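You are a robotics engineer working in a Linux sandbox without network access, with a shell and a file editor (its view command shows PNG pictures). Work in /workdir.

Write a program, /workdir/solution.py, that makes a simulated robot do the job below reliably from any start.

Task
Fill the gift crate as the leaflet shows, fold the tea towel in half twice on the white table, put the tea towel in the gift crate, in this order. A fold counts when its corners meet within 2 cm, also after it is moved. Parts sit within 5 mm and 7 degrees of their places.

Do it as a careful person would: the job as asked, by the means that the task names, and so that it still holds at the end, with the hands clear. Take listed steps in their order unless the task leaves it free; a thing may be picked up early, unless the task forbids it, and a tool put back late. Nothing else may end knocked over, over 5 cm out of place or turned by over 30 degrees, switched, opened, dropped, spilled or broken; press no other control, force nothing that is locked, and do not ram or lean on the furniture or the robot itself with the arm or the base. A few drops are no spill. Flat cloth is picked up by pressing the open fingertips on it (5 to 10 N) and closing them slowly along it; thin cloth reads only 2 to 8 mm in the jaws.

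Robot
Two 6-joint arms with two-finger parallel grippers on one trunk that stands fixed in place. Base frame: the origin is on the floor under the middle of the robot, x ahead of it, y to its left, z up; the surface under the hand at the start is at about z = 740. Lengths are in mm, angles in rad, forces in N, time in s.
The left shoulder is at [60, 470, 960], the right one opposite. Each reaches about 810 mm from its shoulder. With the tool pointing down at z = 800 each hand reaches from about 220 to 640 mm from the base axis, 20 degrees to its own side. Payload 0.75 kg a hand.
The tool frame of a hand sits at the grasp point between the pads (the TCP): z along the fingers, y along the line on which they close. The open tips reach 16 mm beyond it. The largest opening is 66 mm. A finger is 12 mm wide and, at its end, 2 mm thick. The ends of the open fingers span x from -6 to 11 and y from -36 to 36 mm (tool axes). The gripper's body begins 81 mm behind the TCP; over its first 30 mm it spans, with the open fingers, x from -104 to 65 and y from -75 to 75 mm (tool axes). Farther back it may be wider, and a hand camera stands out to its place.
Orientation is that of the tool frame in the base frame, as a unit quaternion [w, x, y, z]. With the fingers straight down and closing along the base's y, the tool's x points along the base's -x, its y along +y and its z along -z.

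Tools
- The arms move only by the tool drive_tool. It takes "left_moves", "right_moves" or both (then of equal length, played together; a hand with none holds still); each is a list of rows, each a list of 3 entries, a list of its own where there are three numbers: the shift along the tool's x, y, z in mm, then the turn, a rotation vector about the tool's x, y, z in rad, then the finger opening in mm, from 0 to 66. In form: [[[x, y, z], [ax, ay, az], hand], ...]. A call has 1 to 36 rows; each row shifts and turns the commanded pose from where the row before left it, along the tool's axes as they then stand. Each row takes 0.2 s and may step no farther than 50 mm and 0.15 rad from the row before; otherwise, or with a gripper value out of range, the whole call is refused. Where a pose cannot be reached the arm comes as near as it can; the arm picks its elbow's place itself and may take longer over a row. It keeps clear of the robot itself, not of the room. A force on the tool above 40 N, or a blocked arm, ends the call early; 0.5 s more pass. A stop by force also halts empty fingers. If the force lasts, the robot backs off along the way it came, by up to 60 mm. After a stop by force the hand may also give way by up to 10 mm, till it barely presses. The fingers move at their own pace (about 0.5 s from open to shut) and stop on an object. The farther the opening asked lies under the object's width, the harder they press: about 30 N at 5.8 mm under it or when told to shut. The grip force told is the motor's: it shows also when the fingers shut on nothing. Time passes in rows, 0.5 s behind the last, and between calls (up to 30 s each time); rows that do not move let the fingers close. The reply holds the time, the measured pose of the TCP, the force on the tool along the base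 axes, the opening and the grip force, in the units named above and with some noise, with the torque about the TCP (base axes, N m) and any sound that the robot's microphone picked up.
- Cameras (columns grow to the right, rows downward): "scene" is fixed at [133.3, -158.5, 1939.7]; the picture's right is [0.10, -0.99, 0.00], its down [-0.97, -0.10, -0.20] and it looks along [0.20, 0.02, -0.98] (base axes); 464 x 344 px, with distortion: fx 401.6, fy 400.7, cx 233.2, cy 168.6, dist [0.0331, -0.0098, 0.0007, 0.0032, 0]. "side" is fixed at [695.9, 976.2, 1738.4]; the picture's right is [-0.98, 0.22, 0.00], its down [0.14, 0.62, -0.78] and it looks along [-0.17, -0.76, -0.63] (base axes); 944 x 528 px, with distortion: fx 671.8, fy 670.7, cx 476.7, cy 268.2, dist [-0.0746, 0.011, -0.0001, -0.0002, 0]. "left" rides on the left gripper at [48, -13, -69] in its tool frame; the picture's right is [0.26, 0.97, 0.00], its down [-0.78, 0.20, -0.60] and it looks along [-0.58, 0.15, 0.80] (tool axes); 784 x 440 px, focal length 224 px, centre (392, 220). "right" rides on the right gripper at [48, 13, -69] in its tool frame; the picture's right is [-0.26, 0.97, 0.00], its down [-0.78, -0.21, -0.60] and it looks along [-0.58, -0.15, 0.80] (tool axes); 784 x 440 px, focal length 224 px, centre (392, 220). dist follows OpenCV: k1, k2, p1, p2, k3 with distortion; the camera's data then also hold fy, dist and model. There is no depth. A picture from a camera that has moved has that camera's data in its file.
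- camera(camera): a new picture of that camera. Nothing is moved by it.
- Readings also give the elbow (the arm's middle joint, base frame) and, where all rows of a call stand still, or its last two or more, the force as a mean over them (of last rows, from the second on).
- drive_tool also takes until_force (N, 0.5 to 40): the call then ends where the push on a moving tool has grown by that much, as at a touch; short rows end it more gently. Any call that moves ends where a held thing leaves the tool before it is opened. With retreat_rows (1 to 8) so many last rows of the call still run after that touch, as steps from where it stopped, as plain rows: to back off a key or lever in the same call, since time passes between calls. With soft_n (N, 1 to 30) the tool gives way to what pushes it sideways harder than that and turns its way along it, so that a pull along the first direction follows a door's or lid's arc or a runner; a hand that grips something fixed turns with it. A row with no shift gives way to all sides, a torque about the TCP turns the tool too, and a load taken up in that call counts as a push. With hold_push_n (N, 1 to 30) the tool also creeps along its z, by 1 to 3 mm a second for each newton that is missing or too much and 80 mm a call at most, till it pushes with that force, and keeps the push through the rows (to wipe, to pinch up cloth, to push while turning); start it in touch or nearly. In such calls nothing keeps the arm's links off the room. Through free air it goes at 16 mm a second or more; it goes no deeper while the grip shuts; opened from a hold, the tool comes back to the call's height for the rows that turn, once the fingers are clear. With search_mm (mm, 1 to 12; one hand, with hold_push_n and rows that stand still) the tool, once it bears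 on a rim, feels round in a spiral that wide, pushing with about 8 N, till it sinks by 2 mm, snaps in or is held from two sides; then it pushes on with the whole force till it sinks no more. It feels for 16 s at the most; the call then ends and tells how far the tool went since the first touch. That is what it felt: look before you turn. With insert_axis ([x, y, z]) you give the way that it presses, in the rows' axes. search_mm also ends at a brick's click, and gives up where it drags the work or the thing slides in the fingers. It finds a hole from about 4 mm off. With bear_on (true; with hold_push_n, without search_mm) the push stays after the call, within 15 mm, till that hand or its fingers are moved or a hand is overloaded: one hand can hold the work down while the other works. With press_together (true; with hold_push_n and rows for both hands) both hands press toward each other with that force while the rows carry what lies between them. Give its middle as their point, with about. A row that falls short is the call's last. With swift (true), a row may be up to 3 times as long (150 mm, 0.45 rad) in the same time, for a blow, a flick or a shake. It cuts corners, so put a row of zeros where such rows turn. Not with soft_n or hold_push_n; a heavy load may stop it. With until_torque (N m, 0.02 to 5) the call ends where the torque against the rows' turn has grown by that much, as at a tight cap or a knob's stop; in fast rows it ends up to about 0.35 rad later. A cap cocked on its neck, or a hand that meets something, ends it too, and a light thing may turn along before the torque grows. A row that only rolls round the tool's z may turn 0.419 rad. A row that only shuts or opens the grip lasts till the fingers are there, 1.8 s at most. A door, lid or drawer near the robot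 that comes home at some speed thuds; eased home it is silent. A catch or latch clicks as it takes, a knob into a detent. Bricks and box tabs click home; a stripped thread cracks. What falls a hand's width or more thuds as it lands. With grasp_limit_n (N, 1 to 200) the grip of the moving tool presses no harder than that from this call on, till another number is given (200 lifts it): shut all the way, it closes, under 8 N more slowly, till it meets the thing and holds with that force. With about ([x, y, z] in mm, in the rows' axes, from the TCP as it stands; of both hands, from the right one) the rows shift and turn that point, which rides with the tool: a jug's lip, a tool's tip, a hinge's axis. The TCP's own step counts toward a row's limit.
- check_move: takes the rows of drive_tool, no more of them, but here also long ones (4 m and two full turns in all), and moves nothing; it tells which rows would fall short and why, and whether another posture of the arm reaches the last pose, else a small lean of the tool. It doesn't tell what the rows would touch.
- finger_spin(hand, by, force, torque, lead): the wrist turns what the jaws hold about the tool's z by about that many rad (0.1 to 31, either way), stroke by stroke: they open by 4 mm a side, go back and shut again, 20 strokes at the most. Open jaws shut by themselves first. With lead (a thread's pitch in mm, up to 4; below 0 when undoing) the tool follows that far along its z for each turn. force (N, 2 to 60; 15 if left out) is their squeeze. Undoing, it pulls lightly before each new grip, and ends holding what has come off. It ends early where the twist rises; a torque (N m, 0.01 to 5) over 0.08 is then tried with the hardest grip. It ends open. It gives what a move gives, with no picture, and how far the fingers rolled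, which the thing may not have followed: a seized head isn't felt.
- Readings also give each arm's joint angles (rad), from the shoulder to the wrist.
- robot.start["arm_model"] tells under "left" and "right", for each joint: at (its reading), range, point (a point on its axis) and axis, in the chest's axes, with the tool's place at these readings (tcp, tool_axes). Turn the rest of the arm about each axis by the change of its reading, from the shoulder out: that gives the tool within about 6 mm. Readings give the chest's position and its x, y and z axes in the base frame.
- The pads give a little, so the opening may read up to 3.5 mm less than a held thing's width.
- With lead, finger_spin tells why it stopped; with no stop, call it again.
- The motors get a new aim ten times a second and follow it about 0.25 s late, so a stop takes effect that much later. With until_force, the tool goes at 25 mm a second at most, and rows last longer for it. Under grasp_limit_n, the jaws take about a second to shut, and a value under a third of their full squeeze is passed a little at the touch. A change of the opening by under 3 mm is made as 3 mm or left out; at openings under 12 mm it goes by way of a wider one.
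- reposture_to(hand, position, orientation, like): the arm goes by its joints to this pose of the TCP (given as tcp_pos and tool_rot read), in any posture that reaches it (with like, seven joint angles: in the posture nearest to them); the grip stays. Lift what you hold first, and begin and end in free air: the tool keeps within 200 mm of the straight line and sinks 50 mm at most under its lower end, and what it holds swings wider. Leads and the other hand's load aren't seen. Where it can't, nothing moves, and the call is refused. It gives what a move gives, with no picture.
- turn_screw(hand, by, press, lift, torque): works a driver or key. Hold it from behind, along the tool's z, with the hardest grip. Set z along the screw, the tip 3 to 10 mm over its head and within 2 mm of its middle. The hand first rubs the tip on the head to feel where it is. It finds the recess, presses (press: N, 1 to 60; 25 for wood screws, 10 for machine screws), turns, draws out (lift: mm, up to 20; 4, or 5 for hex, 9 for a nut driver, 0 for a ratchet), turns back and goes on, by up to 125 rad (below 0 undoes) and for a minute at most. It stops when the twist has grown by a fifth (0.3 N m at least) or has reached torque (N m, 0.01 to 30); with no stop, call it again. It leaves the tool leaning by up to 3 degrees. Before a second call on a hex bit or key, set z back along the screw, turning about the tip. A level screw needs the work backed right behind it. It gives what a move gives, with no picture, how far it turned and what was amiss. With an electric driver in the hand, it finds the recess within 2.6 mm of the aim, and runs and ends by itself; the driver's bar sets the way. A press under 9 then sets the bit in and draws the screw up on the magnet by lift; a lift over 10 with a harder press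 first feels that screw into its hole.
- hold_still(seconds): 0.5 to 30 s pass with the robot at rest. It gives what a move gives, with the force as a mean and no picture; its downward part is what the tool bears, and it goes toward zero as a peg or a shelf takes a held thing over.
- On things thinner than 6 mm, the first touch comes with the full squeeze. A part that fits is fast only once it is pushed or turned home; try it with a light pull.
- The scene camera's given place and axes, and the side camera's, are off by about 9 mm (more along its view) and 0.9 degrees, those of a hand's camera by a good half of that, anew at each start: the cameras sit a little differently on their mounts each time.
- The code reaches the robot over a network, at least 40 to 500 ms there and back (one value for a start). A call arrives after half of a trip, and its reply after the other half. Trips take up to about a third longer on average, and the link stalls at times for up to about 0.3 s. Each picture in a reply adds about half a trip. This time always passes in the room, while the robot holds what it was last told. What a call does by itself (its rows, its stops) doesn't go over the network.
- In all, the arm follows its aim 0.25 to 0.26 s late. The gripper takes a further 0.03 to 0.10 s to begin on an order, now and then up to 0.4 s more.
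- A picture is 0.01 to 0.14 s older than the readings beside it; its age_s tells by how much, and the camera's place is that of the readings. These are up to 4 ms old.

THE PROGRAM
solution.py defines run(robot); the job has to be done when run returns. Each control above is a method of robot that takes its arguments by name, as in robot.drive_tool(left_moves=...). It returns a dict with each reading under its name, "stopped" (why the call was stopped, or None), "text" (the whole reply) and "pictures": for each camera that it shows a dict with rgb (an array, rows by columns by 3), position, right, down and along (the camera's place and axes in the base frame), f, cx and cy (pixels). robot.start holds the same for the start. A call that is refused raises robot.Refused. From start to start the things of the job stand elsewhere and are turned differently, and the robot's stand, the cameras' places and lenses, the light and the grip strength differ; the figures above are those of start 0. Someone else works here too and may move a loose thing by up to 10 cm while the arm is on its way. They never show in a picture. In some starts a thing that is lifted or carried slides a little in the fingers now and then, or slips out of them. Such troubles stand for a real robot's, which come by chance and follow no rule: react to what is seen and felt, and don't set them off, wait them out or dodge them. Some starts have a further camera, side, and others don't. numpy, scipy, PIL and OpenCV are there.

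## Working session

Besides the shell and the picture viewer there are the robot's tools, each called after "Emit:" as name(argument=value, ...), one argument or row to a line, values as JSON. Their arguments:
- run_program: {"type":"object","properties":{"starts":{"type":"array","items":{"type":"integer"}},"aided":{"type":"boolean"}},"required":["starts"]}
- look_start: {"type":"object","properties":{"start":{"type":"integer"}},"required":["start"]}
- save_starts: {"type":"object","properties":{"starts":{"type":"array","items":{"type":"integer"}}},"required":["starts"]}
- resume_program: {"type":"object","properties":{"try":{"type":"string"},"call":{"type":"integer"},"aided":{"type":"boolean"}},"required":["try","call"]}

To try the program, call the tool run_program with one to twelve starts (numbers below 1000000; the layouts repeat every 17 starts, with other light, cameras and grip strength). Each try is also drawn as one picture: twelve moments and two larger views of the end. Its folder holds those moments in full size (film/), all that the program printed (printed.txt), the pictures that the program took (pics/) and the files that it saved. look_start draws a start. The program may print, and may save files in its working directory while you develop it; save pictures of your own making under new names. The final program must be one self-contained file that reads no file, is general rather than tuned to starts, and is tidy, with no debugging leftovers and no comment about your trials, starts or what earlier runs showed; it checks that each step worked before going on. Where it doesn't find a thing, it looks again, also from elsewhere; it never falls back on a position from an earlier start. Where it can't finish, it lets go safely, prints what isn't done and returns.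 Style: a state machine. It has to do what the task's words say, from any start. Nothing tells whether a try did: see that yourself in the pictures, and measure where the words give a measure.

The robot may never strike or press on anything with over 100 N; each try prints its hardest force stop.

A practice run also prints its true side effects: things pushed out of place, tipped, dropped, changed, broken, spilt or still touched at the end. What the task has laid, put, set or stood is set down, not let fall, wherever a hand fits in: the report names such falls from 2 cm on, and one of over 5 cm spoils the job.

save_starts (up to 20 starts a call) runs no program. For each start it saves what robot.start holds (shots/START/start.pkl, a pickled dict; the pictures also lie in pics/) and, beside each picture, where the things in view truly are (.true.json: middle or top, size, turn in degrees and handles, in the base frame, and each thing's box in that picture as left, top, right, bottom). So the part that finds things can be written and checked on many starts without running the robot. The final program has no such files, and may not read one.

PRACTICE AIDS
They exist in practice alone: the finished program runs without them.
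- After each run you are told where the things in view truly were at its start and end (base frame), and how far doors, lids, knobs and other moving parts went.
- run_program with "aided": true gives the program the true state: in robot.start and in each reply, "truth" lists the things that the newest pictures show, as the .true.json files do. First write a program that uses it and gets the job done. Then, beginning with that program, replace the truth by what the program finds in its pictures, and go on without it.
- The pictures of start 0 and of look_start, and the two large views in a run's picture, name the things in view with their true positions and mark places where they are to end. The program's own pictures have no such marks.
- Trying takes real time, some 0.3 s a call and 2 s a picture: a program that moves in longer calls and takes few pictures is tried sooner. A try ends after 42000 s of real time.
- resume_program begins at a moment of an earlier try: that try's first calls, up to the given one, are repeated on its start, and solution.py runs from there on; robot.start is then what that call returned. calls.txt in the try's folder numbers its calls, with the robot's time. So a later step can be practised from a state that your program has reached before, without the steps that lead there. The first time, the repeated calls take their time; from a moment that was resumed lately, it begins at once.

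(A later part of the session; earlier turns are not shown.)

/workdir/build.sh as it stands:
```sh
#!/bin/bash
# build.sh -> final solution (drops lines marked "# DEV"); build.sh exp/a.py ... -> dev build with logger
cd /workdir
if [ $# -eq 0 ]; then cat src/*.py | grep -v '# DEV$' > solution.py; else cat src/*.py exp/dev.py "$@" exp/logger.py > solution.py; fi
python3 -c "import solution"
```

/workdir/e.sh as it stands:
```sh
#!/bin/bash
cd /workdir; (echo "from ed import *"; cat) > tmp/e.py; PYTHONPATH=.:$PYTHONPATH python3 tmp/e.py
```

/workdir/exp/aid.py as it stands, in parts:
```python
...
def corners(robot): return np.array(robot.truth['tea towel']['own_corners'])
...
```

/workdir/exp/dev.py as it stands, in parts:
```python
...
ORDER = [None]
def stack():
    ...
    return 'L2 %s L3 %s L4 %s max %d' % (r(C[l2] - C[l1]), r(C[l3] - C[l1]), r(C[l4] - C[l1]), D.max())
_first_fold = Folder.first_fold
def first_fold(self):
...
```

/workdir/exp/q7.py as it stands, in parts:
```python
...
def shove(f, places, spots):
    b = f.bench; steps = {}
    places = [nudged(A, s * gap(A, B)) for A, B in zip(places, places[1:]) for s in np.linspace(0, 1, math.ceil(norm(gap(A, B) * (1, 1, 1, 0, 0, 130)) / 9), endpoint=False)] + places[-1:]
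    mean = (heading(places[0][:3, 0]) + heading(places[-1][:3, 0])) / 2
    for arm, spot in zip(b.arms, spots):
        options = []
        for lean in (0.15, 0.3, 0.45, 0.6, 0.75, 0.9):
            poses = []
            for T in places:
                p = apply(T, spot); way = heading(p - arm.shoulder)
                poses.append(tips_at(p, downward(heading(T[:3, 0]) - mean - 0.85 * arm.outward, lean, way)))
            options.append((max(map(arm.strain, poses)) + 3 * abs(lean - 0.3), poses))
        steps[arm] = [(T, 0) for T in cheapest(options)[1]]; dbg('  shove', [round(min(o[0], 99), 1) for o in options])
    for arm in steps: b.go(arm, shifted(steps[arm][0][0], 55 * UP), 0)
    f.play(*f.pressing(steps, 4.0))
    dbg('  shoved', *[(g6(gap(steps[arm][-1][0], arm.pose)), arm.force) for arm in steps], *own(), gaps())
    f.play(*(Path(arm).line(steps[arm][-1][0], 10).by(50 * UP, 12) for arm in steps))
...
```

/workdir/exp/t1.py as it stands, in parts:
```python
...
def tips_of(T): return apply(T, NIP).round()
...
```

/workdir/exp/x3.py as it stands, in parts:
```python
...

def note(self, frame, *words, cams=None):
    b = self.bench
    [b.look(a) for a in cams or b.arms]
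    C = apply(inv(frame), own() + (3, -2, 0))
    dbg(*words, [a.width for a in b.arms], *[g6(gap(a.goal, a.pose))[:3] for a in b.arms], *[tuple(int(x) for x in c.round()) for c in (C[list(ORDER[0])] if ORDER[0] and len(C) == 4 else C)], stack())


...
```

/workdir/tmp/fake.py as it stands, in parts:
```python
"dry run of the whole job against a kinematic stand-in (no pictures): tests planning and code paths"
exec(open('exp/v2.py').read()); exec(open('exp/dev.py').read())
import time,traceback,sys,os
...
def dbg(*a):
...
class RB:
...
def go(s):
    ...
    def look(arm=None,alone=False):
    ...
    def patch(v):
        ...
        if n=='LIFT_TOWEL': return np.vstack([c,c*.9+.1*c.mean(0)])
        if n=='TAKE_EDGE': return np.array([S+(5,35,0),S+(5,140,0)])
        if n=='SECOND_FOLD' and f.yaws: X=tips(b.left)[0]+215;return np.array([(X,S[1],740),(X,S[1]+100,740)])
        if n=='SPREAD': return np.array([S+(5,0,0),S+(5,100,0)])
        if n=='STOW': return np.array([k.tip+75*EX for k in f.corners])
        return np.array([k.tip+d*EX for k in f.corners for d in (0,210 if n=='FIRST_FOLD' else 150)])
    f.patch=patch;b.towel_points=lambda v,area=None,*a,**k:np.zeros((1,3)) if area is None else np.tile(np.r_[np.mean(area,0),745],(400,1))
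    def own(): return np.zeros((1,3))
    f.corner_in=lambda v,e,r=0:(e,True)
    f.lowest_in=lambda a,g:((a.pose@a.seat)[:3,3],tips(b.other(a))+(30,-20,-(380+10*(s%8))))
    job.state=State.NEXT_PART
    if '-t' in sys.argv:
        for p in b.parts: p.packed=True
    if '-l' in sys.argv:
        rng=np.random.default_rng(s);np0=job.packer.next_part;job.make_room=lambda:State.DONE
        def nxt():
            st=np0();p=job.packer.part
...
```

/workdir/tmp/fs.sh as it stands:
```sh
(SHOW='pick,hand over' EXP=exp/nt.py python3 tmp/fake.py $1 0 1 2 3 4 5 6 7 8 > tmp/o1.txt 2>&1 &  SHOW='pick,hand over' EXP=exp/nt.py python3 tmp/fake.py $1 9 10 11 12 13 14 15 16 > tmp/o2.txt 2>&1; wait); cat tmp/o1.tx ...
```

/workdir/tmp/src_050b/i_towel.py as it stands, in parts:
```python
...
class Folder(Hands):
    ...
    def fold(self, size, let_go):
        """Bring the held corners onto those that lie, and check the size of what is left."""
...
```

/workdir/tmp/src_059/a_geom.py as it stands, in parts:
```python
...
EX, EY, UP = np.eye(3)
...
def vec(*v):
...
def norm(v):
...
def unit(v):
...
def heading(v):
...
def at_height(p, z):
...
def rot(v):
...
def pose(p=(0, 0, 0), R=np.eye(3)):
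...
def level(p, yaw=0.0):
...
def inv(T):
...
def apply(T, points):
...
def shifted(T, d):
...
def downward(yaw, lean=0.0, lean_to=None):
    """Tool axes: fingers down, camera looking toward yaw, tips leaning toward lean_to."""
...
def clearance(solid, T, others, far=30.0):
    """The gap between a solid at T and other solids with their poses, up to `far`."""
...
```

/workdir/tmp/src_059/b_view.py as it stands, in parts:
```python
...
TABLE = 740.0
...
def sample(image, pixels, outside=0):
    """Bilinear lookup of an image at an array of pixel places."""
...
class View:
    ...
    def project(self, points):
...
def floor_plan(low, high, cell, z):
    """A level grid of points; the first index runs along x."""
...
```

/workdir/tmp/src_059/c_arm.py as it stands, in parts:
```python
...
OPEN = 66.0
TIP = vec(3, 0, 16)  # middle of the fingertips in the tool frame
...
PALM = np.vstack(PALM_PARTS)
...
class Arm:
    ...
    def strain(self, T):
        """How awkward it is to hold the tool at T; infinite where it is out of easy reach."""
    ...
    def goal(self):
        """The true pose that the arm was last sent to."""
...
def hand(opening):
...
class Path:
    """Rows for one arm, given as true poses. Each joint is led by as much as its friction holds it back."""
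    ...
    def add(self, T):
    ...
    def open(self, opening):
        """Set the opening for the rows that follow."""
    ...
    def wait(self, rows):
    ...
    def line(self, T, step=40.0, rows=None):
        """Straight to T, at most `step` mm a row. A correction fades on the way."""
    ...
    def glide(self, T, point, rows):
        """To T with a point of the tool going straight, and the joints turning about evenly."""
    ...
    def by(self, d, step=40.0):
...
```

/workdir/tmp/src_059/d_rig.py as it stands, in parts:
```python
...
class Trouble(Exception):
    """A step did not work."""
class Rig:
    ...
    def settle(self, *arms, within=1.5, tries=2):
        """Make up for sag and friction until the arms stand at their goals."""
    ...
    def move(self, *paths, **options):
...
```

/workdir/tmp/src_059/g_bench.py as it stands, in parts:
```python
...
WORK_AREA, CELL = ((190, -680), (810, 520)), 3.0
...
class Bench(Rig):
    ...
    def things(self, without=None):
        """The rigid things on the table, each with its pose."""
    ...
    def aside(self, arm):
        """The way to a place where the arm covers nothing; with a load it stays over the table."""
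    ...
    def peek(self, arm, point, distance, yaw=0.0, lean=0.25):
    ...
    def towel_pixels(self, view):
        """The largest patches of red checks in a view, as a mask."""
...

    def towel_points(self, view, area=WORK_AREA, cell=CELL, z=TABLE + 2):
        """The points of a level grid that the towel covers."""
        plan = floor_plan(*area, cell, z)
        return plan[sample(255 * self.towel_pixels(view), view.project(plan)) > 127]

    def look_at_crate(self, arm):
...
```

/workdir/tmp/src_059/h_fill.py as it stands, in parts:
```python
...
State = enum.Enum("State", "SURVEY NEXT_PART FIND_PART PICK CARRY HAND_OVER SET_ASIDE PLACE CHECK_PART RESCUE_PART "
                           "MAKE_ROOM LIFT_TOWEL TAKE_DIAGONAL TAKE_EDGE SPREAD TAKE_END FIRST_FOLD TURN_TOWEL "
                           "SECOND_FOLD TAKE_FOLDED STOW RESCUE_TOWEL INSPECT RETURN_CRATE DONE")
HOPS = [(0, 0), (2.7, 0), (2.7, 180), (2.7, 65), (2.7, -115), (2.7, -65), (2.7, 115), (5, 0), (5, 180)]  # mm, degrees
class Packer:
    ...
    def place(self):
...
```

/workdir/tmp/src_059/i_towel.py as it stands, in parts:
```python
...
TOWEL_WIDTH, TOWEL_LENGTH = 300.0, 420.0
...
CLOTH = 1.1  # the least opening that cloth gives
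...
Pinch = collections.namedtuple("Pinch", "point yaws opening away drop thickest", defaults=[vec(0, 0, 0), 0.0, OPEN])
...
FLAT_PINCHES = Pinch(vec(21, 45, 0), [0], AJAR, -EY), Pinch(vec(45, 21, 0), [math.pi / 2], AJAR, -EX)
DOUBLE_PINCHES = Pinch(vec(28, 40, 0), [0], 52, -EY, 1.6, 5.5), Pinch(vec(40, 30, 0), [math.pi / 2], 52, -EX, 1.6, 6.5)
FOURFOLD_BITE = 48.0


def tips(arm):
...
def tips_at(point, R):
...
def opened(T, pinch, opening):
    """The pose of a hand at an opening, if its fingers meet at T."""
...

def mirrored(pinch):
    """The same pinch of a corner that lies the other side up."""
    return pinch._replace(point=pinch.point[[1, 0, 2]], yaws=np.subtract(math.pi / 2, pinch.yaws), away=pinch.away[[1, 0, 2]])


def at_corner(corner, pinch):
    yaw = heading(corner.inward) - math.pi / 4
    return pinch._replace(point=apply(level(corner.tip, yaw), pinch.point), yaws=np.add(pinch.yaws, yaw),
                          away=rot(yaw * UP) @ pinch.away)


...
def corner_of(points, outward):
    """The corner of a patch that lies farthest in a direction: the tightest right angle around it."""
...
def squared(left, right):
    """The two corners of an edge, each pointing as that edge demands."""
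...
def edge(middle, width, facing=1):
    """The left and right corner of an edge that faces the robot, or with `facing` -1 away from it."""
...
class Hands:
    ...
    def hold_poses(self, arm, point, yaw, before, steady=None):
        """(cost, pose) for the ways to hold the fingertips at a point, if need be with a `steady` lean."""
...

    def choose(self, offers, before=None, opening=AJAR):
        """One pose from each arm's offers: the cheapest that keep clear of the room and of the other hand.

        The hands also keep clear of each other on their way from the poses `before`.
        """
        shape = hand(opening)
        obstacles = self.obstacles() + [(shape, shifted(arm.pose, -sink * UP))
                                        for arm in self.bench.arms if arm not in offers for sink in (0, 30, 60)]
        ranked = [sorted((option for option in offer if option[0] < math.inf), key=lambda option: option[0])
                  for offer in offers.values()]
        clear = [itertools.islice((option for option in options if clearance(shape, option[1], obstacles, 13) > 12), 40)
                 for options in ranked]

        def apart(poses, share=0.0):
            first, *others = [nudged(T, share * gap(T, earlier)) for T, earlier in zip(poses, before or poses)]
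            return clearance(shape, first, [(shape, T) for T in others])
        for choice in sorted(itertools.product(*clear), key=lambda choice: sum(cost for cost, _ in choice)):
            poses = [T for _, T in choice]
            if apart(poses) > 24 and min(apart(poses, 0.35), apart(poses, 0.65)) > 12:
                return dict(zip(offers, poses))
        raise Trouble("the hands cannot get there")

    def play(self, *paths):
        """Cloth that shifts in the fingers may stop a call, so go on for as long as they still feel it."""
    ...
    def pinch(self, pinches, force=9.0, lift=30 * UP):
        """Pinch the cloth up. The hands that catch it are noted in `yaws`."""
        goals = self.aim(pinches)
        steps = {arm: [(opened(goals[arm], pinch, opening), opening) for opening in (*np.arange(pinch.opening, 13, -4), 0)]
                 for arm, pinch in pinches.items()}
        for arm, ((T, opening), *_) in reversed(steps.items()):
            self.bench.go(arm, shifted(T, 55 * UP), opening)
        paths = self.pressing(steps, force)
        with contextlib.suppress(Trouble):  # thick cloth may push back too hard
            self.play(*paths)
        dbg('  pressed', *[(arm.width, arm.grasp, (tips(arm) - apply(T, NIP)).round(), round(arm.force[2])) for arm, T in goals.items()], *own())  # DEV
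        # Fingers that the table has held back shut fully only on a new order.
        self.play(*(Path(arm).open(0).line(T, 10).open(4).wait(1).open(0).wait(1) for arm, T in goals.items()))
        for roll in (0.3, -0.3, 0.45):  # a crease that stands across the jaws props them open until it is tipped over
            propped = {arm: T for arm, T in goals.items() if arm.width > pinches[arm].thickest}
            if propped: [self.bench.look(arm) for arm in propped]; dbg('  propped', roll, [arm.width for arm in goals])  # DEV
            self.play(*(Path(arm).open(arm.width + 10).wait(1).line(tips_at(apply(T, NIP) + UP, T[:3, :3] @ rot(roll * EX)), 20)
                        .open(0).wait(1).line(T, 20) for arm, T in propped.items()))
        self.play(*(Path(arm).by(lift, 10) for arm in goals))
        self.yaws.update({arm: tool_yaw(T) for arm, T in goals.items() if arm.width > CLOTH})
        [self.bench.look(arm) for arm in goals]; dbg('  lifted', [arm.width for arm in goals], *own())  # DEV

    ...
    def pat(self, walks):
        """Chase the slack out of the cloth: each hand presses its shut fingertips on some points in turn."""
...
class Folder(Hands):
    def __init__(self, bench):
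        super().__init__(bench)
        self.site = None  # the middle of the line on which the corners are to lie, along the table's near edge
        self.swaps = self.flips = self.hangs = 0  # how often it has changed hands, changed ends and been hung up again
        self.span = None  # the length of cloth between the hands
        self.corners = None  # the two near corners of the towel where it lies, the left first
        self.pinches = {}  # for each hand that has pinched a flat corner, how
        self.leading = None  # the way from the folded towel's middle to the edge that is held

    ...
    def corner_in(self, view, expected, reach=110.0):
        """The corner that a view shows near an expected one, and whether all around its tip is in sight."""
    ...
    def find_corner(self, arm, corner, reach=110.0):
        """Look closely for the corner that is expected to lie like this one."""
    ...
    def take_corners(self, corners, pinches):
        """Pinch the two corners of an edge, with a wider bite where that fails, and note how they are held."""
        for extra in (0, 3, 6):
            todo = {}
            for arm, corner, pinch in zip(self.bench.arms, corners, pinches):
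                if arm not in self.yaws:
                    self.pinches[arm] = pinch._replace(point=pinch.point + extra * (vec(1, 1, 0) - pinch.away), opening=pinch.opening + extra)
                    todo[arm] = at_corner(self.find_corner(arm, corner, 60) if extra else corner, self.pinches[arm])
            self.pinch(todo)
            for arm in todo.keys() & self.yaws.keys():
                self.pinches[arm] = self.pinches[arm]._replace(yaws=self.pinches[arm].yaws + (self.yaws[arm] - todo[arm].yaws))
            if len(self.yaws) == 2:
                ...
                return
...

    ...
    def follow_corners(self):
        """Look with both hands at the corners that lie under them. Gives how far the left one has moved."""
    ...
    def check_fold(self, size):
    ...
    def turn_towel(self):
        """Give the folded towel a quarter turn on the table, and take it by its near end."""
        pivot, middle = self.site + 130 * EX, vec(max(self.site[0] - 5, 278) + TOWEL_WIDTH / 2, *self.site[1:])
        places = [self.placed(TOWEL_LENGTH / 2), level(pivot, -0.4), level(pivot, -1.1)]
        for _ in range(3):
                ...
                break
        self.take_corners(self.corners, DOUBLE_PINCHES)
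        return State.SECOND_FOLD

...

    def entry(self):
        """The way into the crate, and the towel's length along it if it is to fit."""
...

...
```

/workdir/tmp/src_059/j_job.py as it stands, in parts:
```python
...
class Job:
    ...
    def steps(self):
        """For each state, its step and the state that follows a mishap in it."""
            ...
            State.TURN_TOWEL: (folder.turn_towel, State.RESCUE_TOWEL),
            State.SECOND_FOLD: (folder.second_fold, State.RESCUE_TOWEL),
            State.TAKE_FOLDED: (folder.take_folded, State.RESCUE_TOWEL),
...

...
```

View /workdir/tmp/a.png

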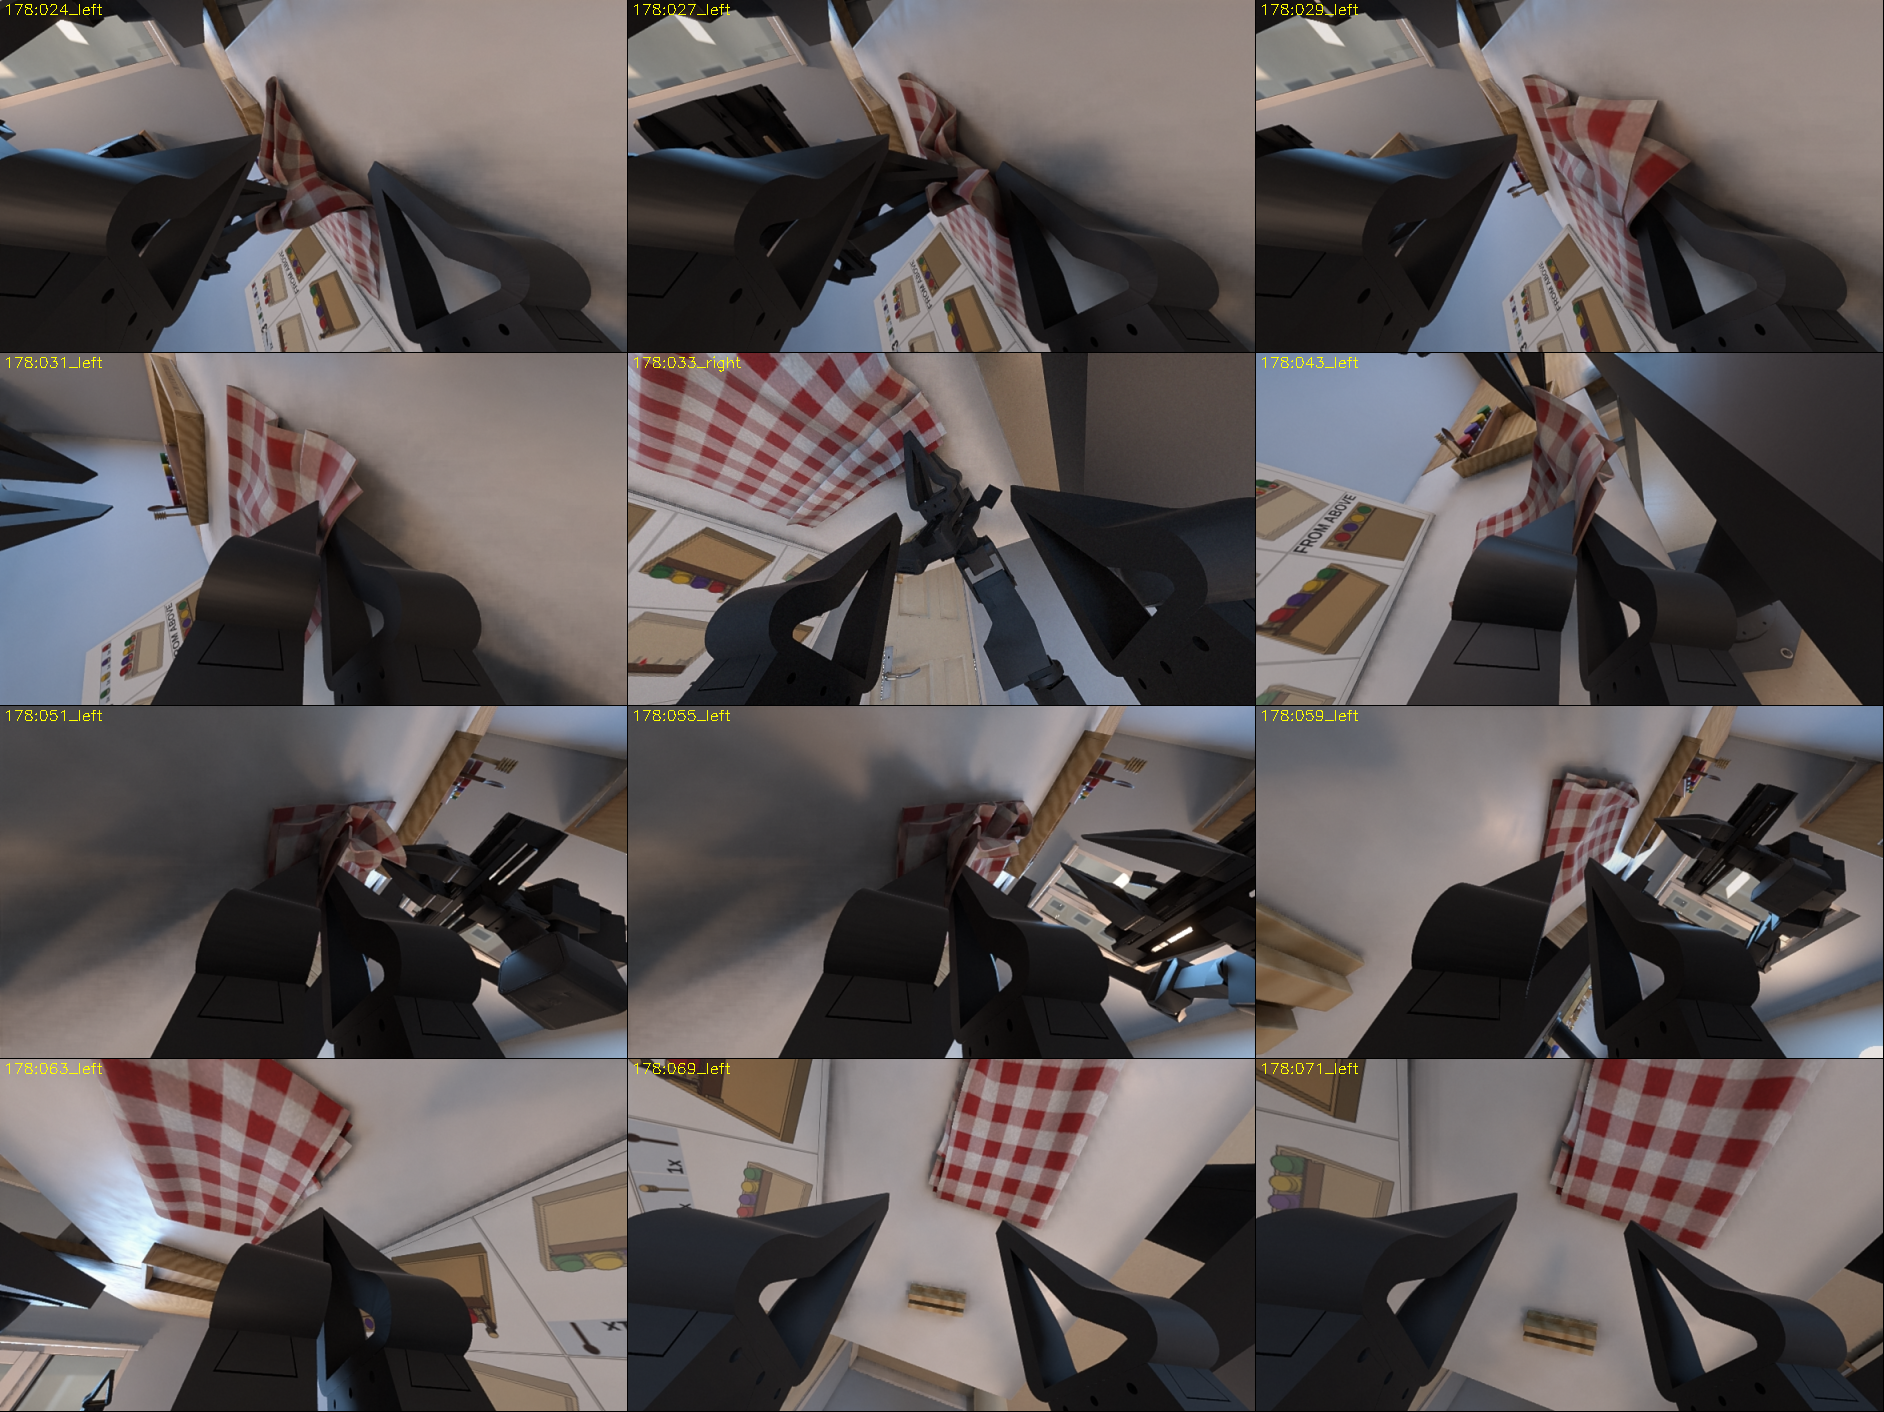

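```bash
cd /workdir && cp -r src tmp/src_060pre && ./e.sh <<'E'
sub('h_fill', '''"SECOND_FOLD TAKE_FOLDED''', '''"PEEL_CORNERS CLAMP_CORNERS SECOND_FOLD TAKE_FOLDED''')
sub('j_job', '''            State.SECOND_FOLD:''', '''            State.PEEL_CORNERS: (folder.peel_corners, State.RESCUE_TOWEL),
            State.CLAMP_CORNERS: (folder.clamp_corners, State.RESCUE_TOWEL),
            State.SECOND_FOLD:''')
sub('g_bench', '''    def towel_points(self, view, area=WORK_AREA, cell=CELL, z=TABLE + 2):
        """The points of a level grid that the towel covers."""
        plan = floor_plan(*area, cell, z)
        return plan[sample(255 * self.towel_pixels(view), view.project(plan)) > 127]
''', '''    def on_towel(self, view, points):
        return sample(255 * self.towel_pixels(view), view.project(points)) > 127

    def towel_points(self, view, area=WORK_AREA, cell=CELL, z=TABLE + 2):
        """The points of a level grid that the towel covers."""
        plan = floor_plan(*area, cell, z)
        return plan[self.on_towel(view, plan)]
''')
sub('i_towel', '''DOUBLE_PINCHES = Pinch(vec(28, 40, 0), [0], 52, -EY, 1.6, 5.5), Pinch(vec(40, 30, 0), [math.pi / 2], 52, -EX, 1.6, 6.5)
FOURFOLD_BITE = 48.0
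''', '''# Pinches of two layers by the right hand, beside the loose corners and at the fold.
PEEL_PINCH = Pinch(vec(42, 40, 0), [math.pi], 52, -EY, 1.6, 6.5)
SPINE_PINCH = Pinch(vec(40, 30, 0), [math.pi / 2], 52, -EX, 1.6, 6.5)
FOURFOLD_BITE = 48.0
SIDEWAYS = np.array([[-1.0, 0, 0], [0, 0, -1], [0, -1, 0]])  # a hand that points to the right, one finger above the other
CLAMP = vec(26, -24, 0)  # where such a hand takes a left corner by its faces
LEAD = [5.0]  # DEV
''')
cut('i_towel', 'def mirrored(pinch):', 'def at_corner(', '''def widened(pinch, extra):
    return pinch._replace(point=pinch.point + extra * (vec(1, 1, 0) - pinch.away), opening=pinch.opening + extra)


''')
sub('i_towel', '''                    self.pinches[arm] = pinch._replace(point=pinch.point + extra * (vec(1, 1, 0) - pinch.away), opening=pinch.opening + extra)
''', '''                    self.pinches[arm] = widened(pinch, extra)
''')
sub('i_towel', '''        steps = {arm: [(opened(goals[arm], pinch, opening), opening) for opening in (*np.arange(pinch.opening, 13, -4), 0)]
                 for arm, pinch in pinches.items()}
        for arm, ((T, opening), *_) in reversed(steps.items()):''', '''        steps = {}
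        for arm, pinch in pinches.items():
            lead = -LEAD[0] * (pinch.drop > 0) * pinch.away  # the bare table holds the outer finger back
            steps[arm] = [(shifted(opened(goals[arm], pinch, opening), lead * (1 - opening / pinch.opening)), opening)
                          for opening in (*np.arange(pinch.opening, 13, -4), 0)]
        for arm, ((T, opening), *_) in reversed(steps.items()):''')
sub('i_towel', '''    def choose(self, offers,''', '''    def wedged(self, frame, point, opening=0.0, roll=0.0):
        """The pose of a hand that points into a frame from the left, as flat as it can, with its lower fingertip at a point."""
        for pitch in np.arange(0.3, 1, 0.015):
            R = frame[:3, :3] @ rot(pitch * EX) @ SIDEWAYS @ rot(-roll * UP)
            T = pose(apply(frame, point) - R @ (TIP - np.sign(R[2, 1]) * opening / 2 * EY), R)
            if apply(T, PALM)[:, 2].min() > TABLE + 9 and clearance(hand(opening), T, self.bench.things(), 16) > 15:
                dbg('  wedged', np.round(point), round(pitch, 2), self.left.strain(T))  # DEV
                return T
        raise Trouble("the hand cannot get there")

    def choose(self, offers,''')
sub('i_towel', '''        self.swaps = self.flips = self.hangs = 0  # how often it has changed hands, changed ends and been hung up again
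''', '''        self.swaps = self.flips = self.hangs = 0  # how often it has changed hands, changed ends and been hung up again
        self.peels = 0  # how often the corners of the folded towel have been lifted
''')
sub('i_towel', '''        self.leading = None  #''', '''        self.clamp = None  # where the left fingertips are, seen from the corners that they hold by their faces
        self.leading = None  #''')
cut('i_towel', '''        """Give the folded towel a quarter turn''', '''        pivot, middle =''', '''        """Give the folded towel a quarter turn on the table, so that its loose corners lie on the left."""
''')
cut('i_towel', '''        self.take_corners(self.corners, DOUBLE_PINCHES)''', '''    def entry(self):''', '''        self.peels = 0
        return State.PEEL_CORNERS

    def corner_frame(self, facing):
        """A level frame at the left corner, with x pointing along the towel and away from the robot."""
        left, right = self.corners
        return level(left.tip, heading(facing * (left.inward + right.inward)))

    def peel_corners(self):
        """Lift both layers of the near edge, bring the left hand before the gap, and see that the table is bare there."""
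        bench, left, right, frame = self.bench, self.left, self.right, self.corner_frame(1)
        ahead, out = frame[:3, 0], frame[:3, 1]
        if self.peels > 3:
            raise Trouble("the fingers do not catch both layers")
        pinch = at_corner(self.corners[0], widened(PEEL_PINCH, 2 * self.peels))
        self.peels += 1
        bench.move(bench.aside(left))
        note(self, frame, 'FLAT', cams=[None])  # DEV
        self.pinch({right: pinch}, lift=15 * ahead + 30 * UP)
        if self.yaws:
            self.play(Path(right).line(tips_at(pinch.point + 30 * ahead + 55 * UP, downward(self.yaws[right], 0.5)), 12))
            beside = self.wedged(frame, (44, 20, 6), OPEN, -0.5)
            bench.go(left, shifted(beside, 30 * UP + 40 * out), OPEN)
            self.play(Path(left).line(shifted(beside, 4 * UP), 16).by(-10 * out, 5))
            bench.settle(left, tries=1)
            covered = bench.on_towel(bench.look(left), apply(frame, floor_plan((4, -30), (22, -10), 2.0, 2))).mean()
            note(self, frame, 'LIFTED', covered, cams=[None])  # DEV
            if covered < 0.4:
                return State.CLAMP_CORNERS
            self.drop_edge(frame)
        return self.peel_again(frame)

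    def drop_edge(self, frame):
        """Let the right hand lay the edge that it has peeled up back in its place."""
        arm, ahead = self.right, frame[:3, 0]
        point = at_height(tips_of(arm.goal), TABLE + 24) - 25 * ahead
        low = tips_at(point, arm.goal[:3, :3])
        self.play(Path(arm).line(shifted(low, 5 * ahead + 16 * UP), 8).line(low, 8))
        self.yaws = {}
        self.play(Path(arm).open(18).wait(2).by(-20 * low[:3, 2] - 6 * frame[:3, 1], 7).by(-70 * low[:3, 2], 25))

    def withdraw_left(self, frame):
        """Draw the left hand's fingers out sideways, from between the layers or from under them."""
        arm, out = self.left, frame[:3, 1]
        self.yaws.pop(arm, None)
        self.play(Path(arm).open(max(arm.opening, 14)).line(shifted(arm.goal, 2 * UP), rows=2).by(36 * out, 6).by(40 * out + 50 * UP, 20))

    def peel_again(self, frame):
        if tips(self.left)[2] < TABLE + 80:
            self.withdraw_left(frame)
            self.bench.move(self.bench.aside(self.left))
        self.corners = squared(*(self.find_corner(self.right, corner, 70) for corner in self.corners))
        return State.PEEL_CORNERS

    def measure_clamp(self, frame):
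        """Where the left fingertips are, seen from the corners that stick out of them; None if there are none."""
        view, grid = self.bench.peek(self.right, frame[:3, 3] + 20 * UP, 200, lean=0.5), floor_plan((-70, 0), (10, 70), 1.0, 0)
        jaws = self.left.pose @ pose(TIP, SIDEWAYS.T)
        points = grid[self.bench.on_towel(view, apply(jaws, grid))]
        if len(points) < 60: dbg('  clamp none', len(points))  # DEV
        if len(points) < 60:
            return None
        dbg('  clamp', len(points), -np.percentile(points[:, 0], 1), -np.percentile(points[:, 1], 99), 'old', -corner_of(points, unit((-1, 1, 0))).tip[:2], 'true', *[tuple((-c).round()) for c in apply(inv(jaws), own() + (3, -2, 0)) if norm(c) < 100])  # DEV
        return -vec(np.percentile(points[:, 0], 1), np.percentile(points[:, 1], 99), 0)

    def clamp_corners(self):
        """Take the two loose corners by their faces, so that they cannot shift, and then pinch the fold."""
        left, right, frame = self.left, self.right, self.corner_frame(1)
        self.play(Path(left).line(self.wedged(frame, (44, CLAMP[1], 7), OPEN, -0.5), 10))
        self.drop_edge(frame)
        note(self, frame, 'DROPPED', cams=[left])  # DEV
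        path = Path(left).line(self.wedged(frame, CLAMP + 10 * UP, OPEN), 7)
        for opening in (52, 40, 30, 21, 13, 0):
            path.open(opening).add(self.wedged(frame, CLAMP + 12 * UP, opening))
        self.play(path.wait(1))
        note(self, frame, 'CLAMPED', cams=[left])  # DEV
        self.clamp = self.measure_clamp(frame) if left.width > CLOTH else None
        if self.clamp is None:
            return self.peel_again(frame)
        self.yaws[left] = 0.0
        self.take_corners([None, self.find_corner(right, self.corners[1], 60)], [None, SPINE_PINCH])
        self.span = (tips(left) - tips(right)) @ frame[:3, 1]
        note(self, frame, 'SPINE', self.span, cams=[None])  # DEV
        return State.SECOND_FOLD

    def far_corners(self):
        view = self.bench.look()
        middle = vec(np.percentile(self.patch(view)[:, 0], 99), (tips(self.left) + tips(self.right))[1] / 2, TABLE)
        return squared(*(self.corner_in(view, corner, 50)[0] for corner in edge(middle, TOWEL_LENGTH / 2, -1)))

    def turn_over(self, facing, bite, *stops, step=12.0):
        """Carry the held edge through stops: how far short of the corners, how high, and how far the left hand has rolled."""
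        left, right, frame = self.left, self.right, self.corner_frame(facing)
        paths, y = [Path(left), Path(right)], self.clamp[1] - (facing < 0) * 2
        for short, height, roll in stops:
            T = self.wedged(frame, ((self.clamp[0] + short) * facing, y, height), 0, roll)
            point = apply(frame, ((bite + short) * facing, y - self.span, height))
            offers = {left: [(left.strain(T), T)], right: self.hold_poses(right, point, self.yaws[right], paths[1].end, 0.3)}
            glide(paths, self.choose(offers, [path.end for path in paths], 4), step)
        self.play(*paths)
        return frame

    def second_fold(self):
        """Draw the towel nearer, which shows how much of it the right hand has taken in, and fold it away from the robot."""
        bench, right = self.bench, self.right
        frame = self.turn_over(1, SPINE_PINCH.point[0], (-15, 45, 0.25), (max(-42, 248 - self.corners[0].tip[0]), 112, 0.9))
        note(self, frame, 'RAISED', cams=[self.left])  # DEV
        self.corners = self.far_corners()
        dbg('F2 dist', [round(norm((c.tip - tips(a))[:2])) for a, c in zip(self.bench.arms, self.corners)])  # DEV
        bite = np.clip(252 - norm((self.corners[1].tip - tips(right))[:2]), 22, 55)
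        frame = self.turn_over(-1, bite, (115, 108, 1.7), (52, 62, 2.5), (16, 28, 3.0))
        self.follow_corners()
        note(self, frame, 'HOVER', cams=[None])  # DEV
        for _ in range(2):  # the lower half may slide ahead as the upper one comes down
            frame = self.turn_over(-1, bite, (0, 12, math.pi), step=7)
            bench.settle(*bench.arms, tries=1)
            slid = self.follow_corners()
            note(self, frame, 'SET', slid, cams=[None])  # DEV
            if norm(slid) < 4:
                break
        # The right hand pushes the roll in its fingers over, and pats it flat while the left one still holds the corners.
        ahead, spine = frame[:3, 0], self.corners[1]
        del self.yaws[right]
        self.play(Path(right).by(-4 * UP).open(30).by(10 * ahead, 7).by(18 * ahead + 14 * UP, 9).by(55 * UP, 20))
        self.pat({right: [spine.tip + along * ahead + 25 * spine.inward for along in range(-60, -10, 12)]})
        self.withdraw_left(frame)
        note(self, frame, 'LEFT OFF', cams=[self.left])  # DEV
        self.check_fold((TOWEL_WIDTH / 2, TOWEL_LENGTH / 2))
        return State.TAKE_FOLDED

''')
sub('i_towel', 'point = at_height(tips_of(arm.goal), TABLE + 24) - 25 * ahead\n        low = tips_at(point, arm.goal[:3, :3])', 'low = shifted(arm.goal, -25 * ahead - 31 * UP)')
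sub('exp/dev.py', '_first_fold = Folder.first_fold', '''def note(self, frame, *words, cams=None):
    b = self.bench
    [b.look(a) for a in cams or b.arms]
    C = apply(inv(frame), own() + (3, -2, 0))
    dbg(*words, [a.width for a in b.arms], *[tuple(int(x) for x in c.round()) for c in (C[list(ORDER[0])] if ORDER[0] and len(C) == 4 else C)], stack())
_first_fold = Folder.first_fold''')
sub('tmp/fake.py', "    f.corner_in=", "    b.on_towel=lambda v,p:(p[...,0]>1e9) if p.shape[0]<20 else (np.indices(p.shape[:2])[0]>43)&(np.indices(p.shape[:2])[1]<25)\n    f.corner_in=")
E
./build.sh exp/full.py && SHOW='  wedged' python tmp/fake.py -t 0 7 2>&1 | tail -50
```

```text
   site [ 260. -100.  740.] 233.96179403673304 -341.6990864880413
     wedged [44 20  6] 0.48 1.2639791510044602
     wedged [ 44. -24.   7.] 0.48 1.2541745513836926
     wedged [ 26. -24.  10.] 0.41 1.2681794988034938
     wedged [ 26. -24.  12.] 0.45 1.2315667904410255
     wedged [ 26. -24.  12.] 0.5 1.1925500295700704
     wedged [ 26. -24.  12.] 0.54 1.1506126198352655
     wedged [ 26. -24.  12.] 0.57 1.1385376426952825
     wedged [ 26. -24.  12.] 0.6 1.1384635631784084
     wedged [ 26. -24.  12.] 0.65 1.158921855321736
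     wedged [ 11. -24.  45.] 0.42 1.2920368053083597
     wedged [ -4. -24. 112.] 0.3 1.335943750855302
     wedged [-141.  -26.  108.] 0.3 1.100538877406667
     wedged [-78. -26.  62.] 0.3 1.0394726587933807
     wedged [-42. -26.  28.] 0.54 1.041231647343829
     wedged [-26. -26.  12.] 0.65 1.1770466040483285
The crate is filled, and the folded towel lies in it.
0 DONE sim 286 cpu 6
   site [310. -50. 740.] 238.07324303790153 -73.82630230142175
   slide [   0.   -211.17    0.  ] -6.0 None
   HIT MAKE_ROOM -4 None
   slide [0. 4. 0.] -6.0 None
     wedged [44 20  6] 0.48 1.1200115699155684
     wedged [ 44. -24.   7.] 0.48 1.139384985333336
     wedged [ 26. -24.  10.] 0.41 1.136856351937218
     wedged [ 26. -24.  12.] 0.45 1.1062866566685368
     wedged [ 26. -24.  12.] 0.5 1.0743411460239216
     wedged [ 26. -24.  12.] 0.54 1.0369247575486862
     wedged [ 26. -24.  12.] 0.57 1.011594465830665
     wedged [ 26. -24.  12.] 0.6 0.9834096542070055
     wedged [ 26. -24.  12.] 0.65 0.954370971254484
     wedged [ 11. -24.  45.] 0.42 1.1483485936098317
     wedged [-16. -24. 112.] 0.3 1.217625436935821
     wedged [-141.  -26.  108.] 0.3 1.0081534712059235
     wedged [-78. -26.  62.] 0.41 0.891596316505234
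     wedged [-42. -26.  28.] 0.6 0.9666869805983348
     wedged [-26. -26.  12.] 0.69 1.1054848783712237
   slide [  0.   215.17   0.  ] -6.0 None
   HIT RETURN_CRATE -19 None
   slide [ 0. -4.  0.] -6.0 None
The crate is filled, and the folded towel lies in it.
7 DONE sim 349 cpu 7
```

```bash
cd /workdir && (SHOW='  wedged' python tmp/fake.py -t 1 2 3 4 5 6 8 > tmp/fa.txt 2>&1 & SHOW='  wedged' python tmp/fake.py -t 9 10 11 12 13 14 15 16 > tmp/fb.txt 2>&1; wait); cat tmp/fa.txt tmp/fb.txt | awk '/wedged/{s=s" "$(NF-1); next} /slide|The crate/{next} /DONE|TROUBLE|HIT|site|Stopped|Error/{print $0, s; if(/DONE/) s=""}' | cut -c1-200
```

```text
   site [310.   0. 740.] 298.0430782746449 -94.22158969733016 
   HIT MAKE_ROOM -4 None 
   HIT RETURN_CRATE -4 None  0.48 0.48 0.41 0.45 0.5 0.54 0.57 0.6 0.65 0.42 0.3 0.3 0.3 0.54 0.65
1 DONE sim 335 cpu 7  0.48 0.48 0.41 0.45 0.5 0.54 0.57 0.6 0.65 0.42 0.3 0.3 0.3 0.54 0.65
   site [310. -10. 740.] 240.0970188405698 -194.43938694502762 
   HIT MAKE_ROOM -4 None 
   HIT RETURN_CRATE -4 None  0.48 0.48 0.41 0.45 0.5 0.54 0.57 0.6 0.65 0.42 0.3 0.3 0.3 0.54 0.65
2 DONE sim 315 cpu 7  0.48 0.48 0.41 0.45 0.5 0.54 0.57 0.6 0.65 0.42 0.3 0.3 0.3 0.54 0.65
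   site [310.   0. 740.] 349.51920611726615 -220.69908648804127 
3 DONE sim 289 cpu 7  0.48 0.48 0.41 0.45 0.5 0.54 0.57 0.6 0.65 0.42 0.3 0.3 0.3 0.54 0.65
   site [260.   0. 740.] 330.72346017060266 -130.22158969733016 
   HIT MAKE_ROOM -4 None 
   HIT RETURN_CRATE -4 None  0.48 0.48 0.41 0.45 0.5 0.54 0.57 0.6 0.65 0.42 0.3 0.3 0.3 0.54 0.65
4 DONE sim 324 cpu 7  0.48 0.48 0.41 0.45 0.5 0.54 0.57 0.6 0.65 0.42 0.3 0.3 0.3 0.54 0.65
   site [260.   0. 740.] 275.61755403508494 -42.82630230142172 
   HIT MAKE_ROOM -5 None 
   HIT RETURN_CRATE -4 None  0.48 0.48 0.41 0.45 0.5 0.54 0.57 0.6 0.65 0.42 0.3 0.3 0.3 0.54 0.65
5 DONE sim 347 cpu 7  0.48 0.48 0.41 0.45 0.5 0.54 0.57 0.6 0.65 0.42 0.3 0.3 0.3 0.54 0.65
   site [310.  20. 740.] 292.55130680806974 -200.36534668857013 
6 DONE sim 285 cpu 7  0.48 0.48 0.41 0.45 0.5 0.54 0.57 0.6 0.65 0.42 0.3 0.3 0.3 0.54 0.65
   site [260.   0. 740.] 237.12513973109267 -165.25411422364186 
   HIT MAKE_ROOM -4 None 
   HIT RETURN_CRATE -4 None  0.48 0.48 0.41 0.45 0.5 0.54 0.57 0.6 0.65 0.42 0.3 0.3 0.38 0.6 0.65
8 DONE sim 319 cpu 7  0.48 0.48 0.41 0.45 0.5 0.54 0.57 0.6 0.65 0.42 0.3 0.3 0.38 0.6 0.65
   site [260.  10. 740.] 279.8799160431912 -206.78432442968247 
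9 DONE sim 284 cpu 6  0.48 0.48 0.41 0.45 0.5 0.54 0.57 0.6 0.65 0.42 0.3 0.3 0.3 0.54 0.65
   site [260.   0. 740.] 253.04161366200364 -230.9143913683593 
10 DONE sim 285 cpu 6  0.48 0.48 0.41 0.45 0.5 0.54 0.57 0.6 0.65 0.42 0.3 0.3 0.3 0.54 0.65
   site [310.   0. 740.] 291.64340880890296 -59.43938694502759 
   HIT MAKE_ROOM -4 None 
   HIT RETURN_CRATE -4 None  0.48 0.48 0.41 0.45 0.5 0.54 0.57 0.6 0.65 0.42 0.3 0.3 0.3 0.54 0.65
11 DONE sim 339 cpu 7  0.48 0.48 0.41 0.45 0.5 0.54 0.57 0.6 0.65 0.42 0.3 0.3 0.3 0.54 0.65
   site [260.   0. 740.] 262.29502666195737 -119.04637030747472 
   HIT MAKE_ROOM -4 None 
   HIT RETURN_CRATE -4 None  0.48 0.48 0.41 0.45 0.5 0.54 0.57 0.6 0.65 0.42 0.3 0.3 0.3 0.54 0.65
12 DONE sim 326 cpu 7  0.48 0.48 0.41 0.45 0.5 0.54 0.57 0.6 0.65 0.42 0.3 0.3 0.3 0.54 0.65
   site [260.  60. 740.] 259.60699527595995 -159.69908648804127 
13 DONE sim 287 cpu 7  0.48 0.48 0.41 0.45 0.5 0.54 0.57 0.6 0.65 0.42 0.3 0.3 0.3 0.54 0.65
   site [310.  10. 740.] 247.72655748719683 -209.69908648804125 
14 DONE sim 284 cpu 7  0.48 0.48 0.41 0.45 0.5 0.54 0.57 0.6 0.65 0.42 0.3 0.3 0.3 0.59 0.65
   site [260.   0. 740.] 247.34526096760368 -20.925361219674613 
   HIT MAKE_ROOM -4 None 
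   HIT RETURN_CRATE -19 None  0.48 0.48 0.41 0.45 0.5 0.54 0.57 0.6 0.65 0.42 0.3 0.3 0.3 0.54 0.65
15 DONE sim 350 cpu 7  0.48 0.48 0.41 0.45 0.5 0.54 0.57 0.6 0.65 0.42 0.3 0.3 0.3 0.54 0.65
   site [260. -20. 740.] 236.6301000857985 -144.69908648804125 
   HIT MAKE_ROOM -4 None 
   HIT RETURN_CRATE -4 None  0.48 0.48 0.41 0.45 0.5 0.54 0.57 0.6 0.65 0.42 0.3 0.32 0.41 0.65 0.72
16 DONE sim 328 cpu 7  0.48 0.48 0.41 0.45 0.5 0.54 0.57 0.6 0.65 0.42 0.3 0.32 0.41 0.65 0.72
```

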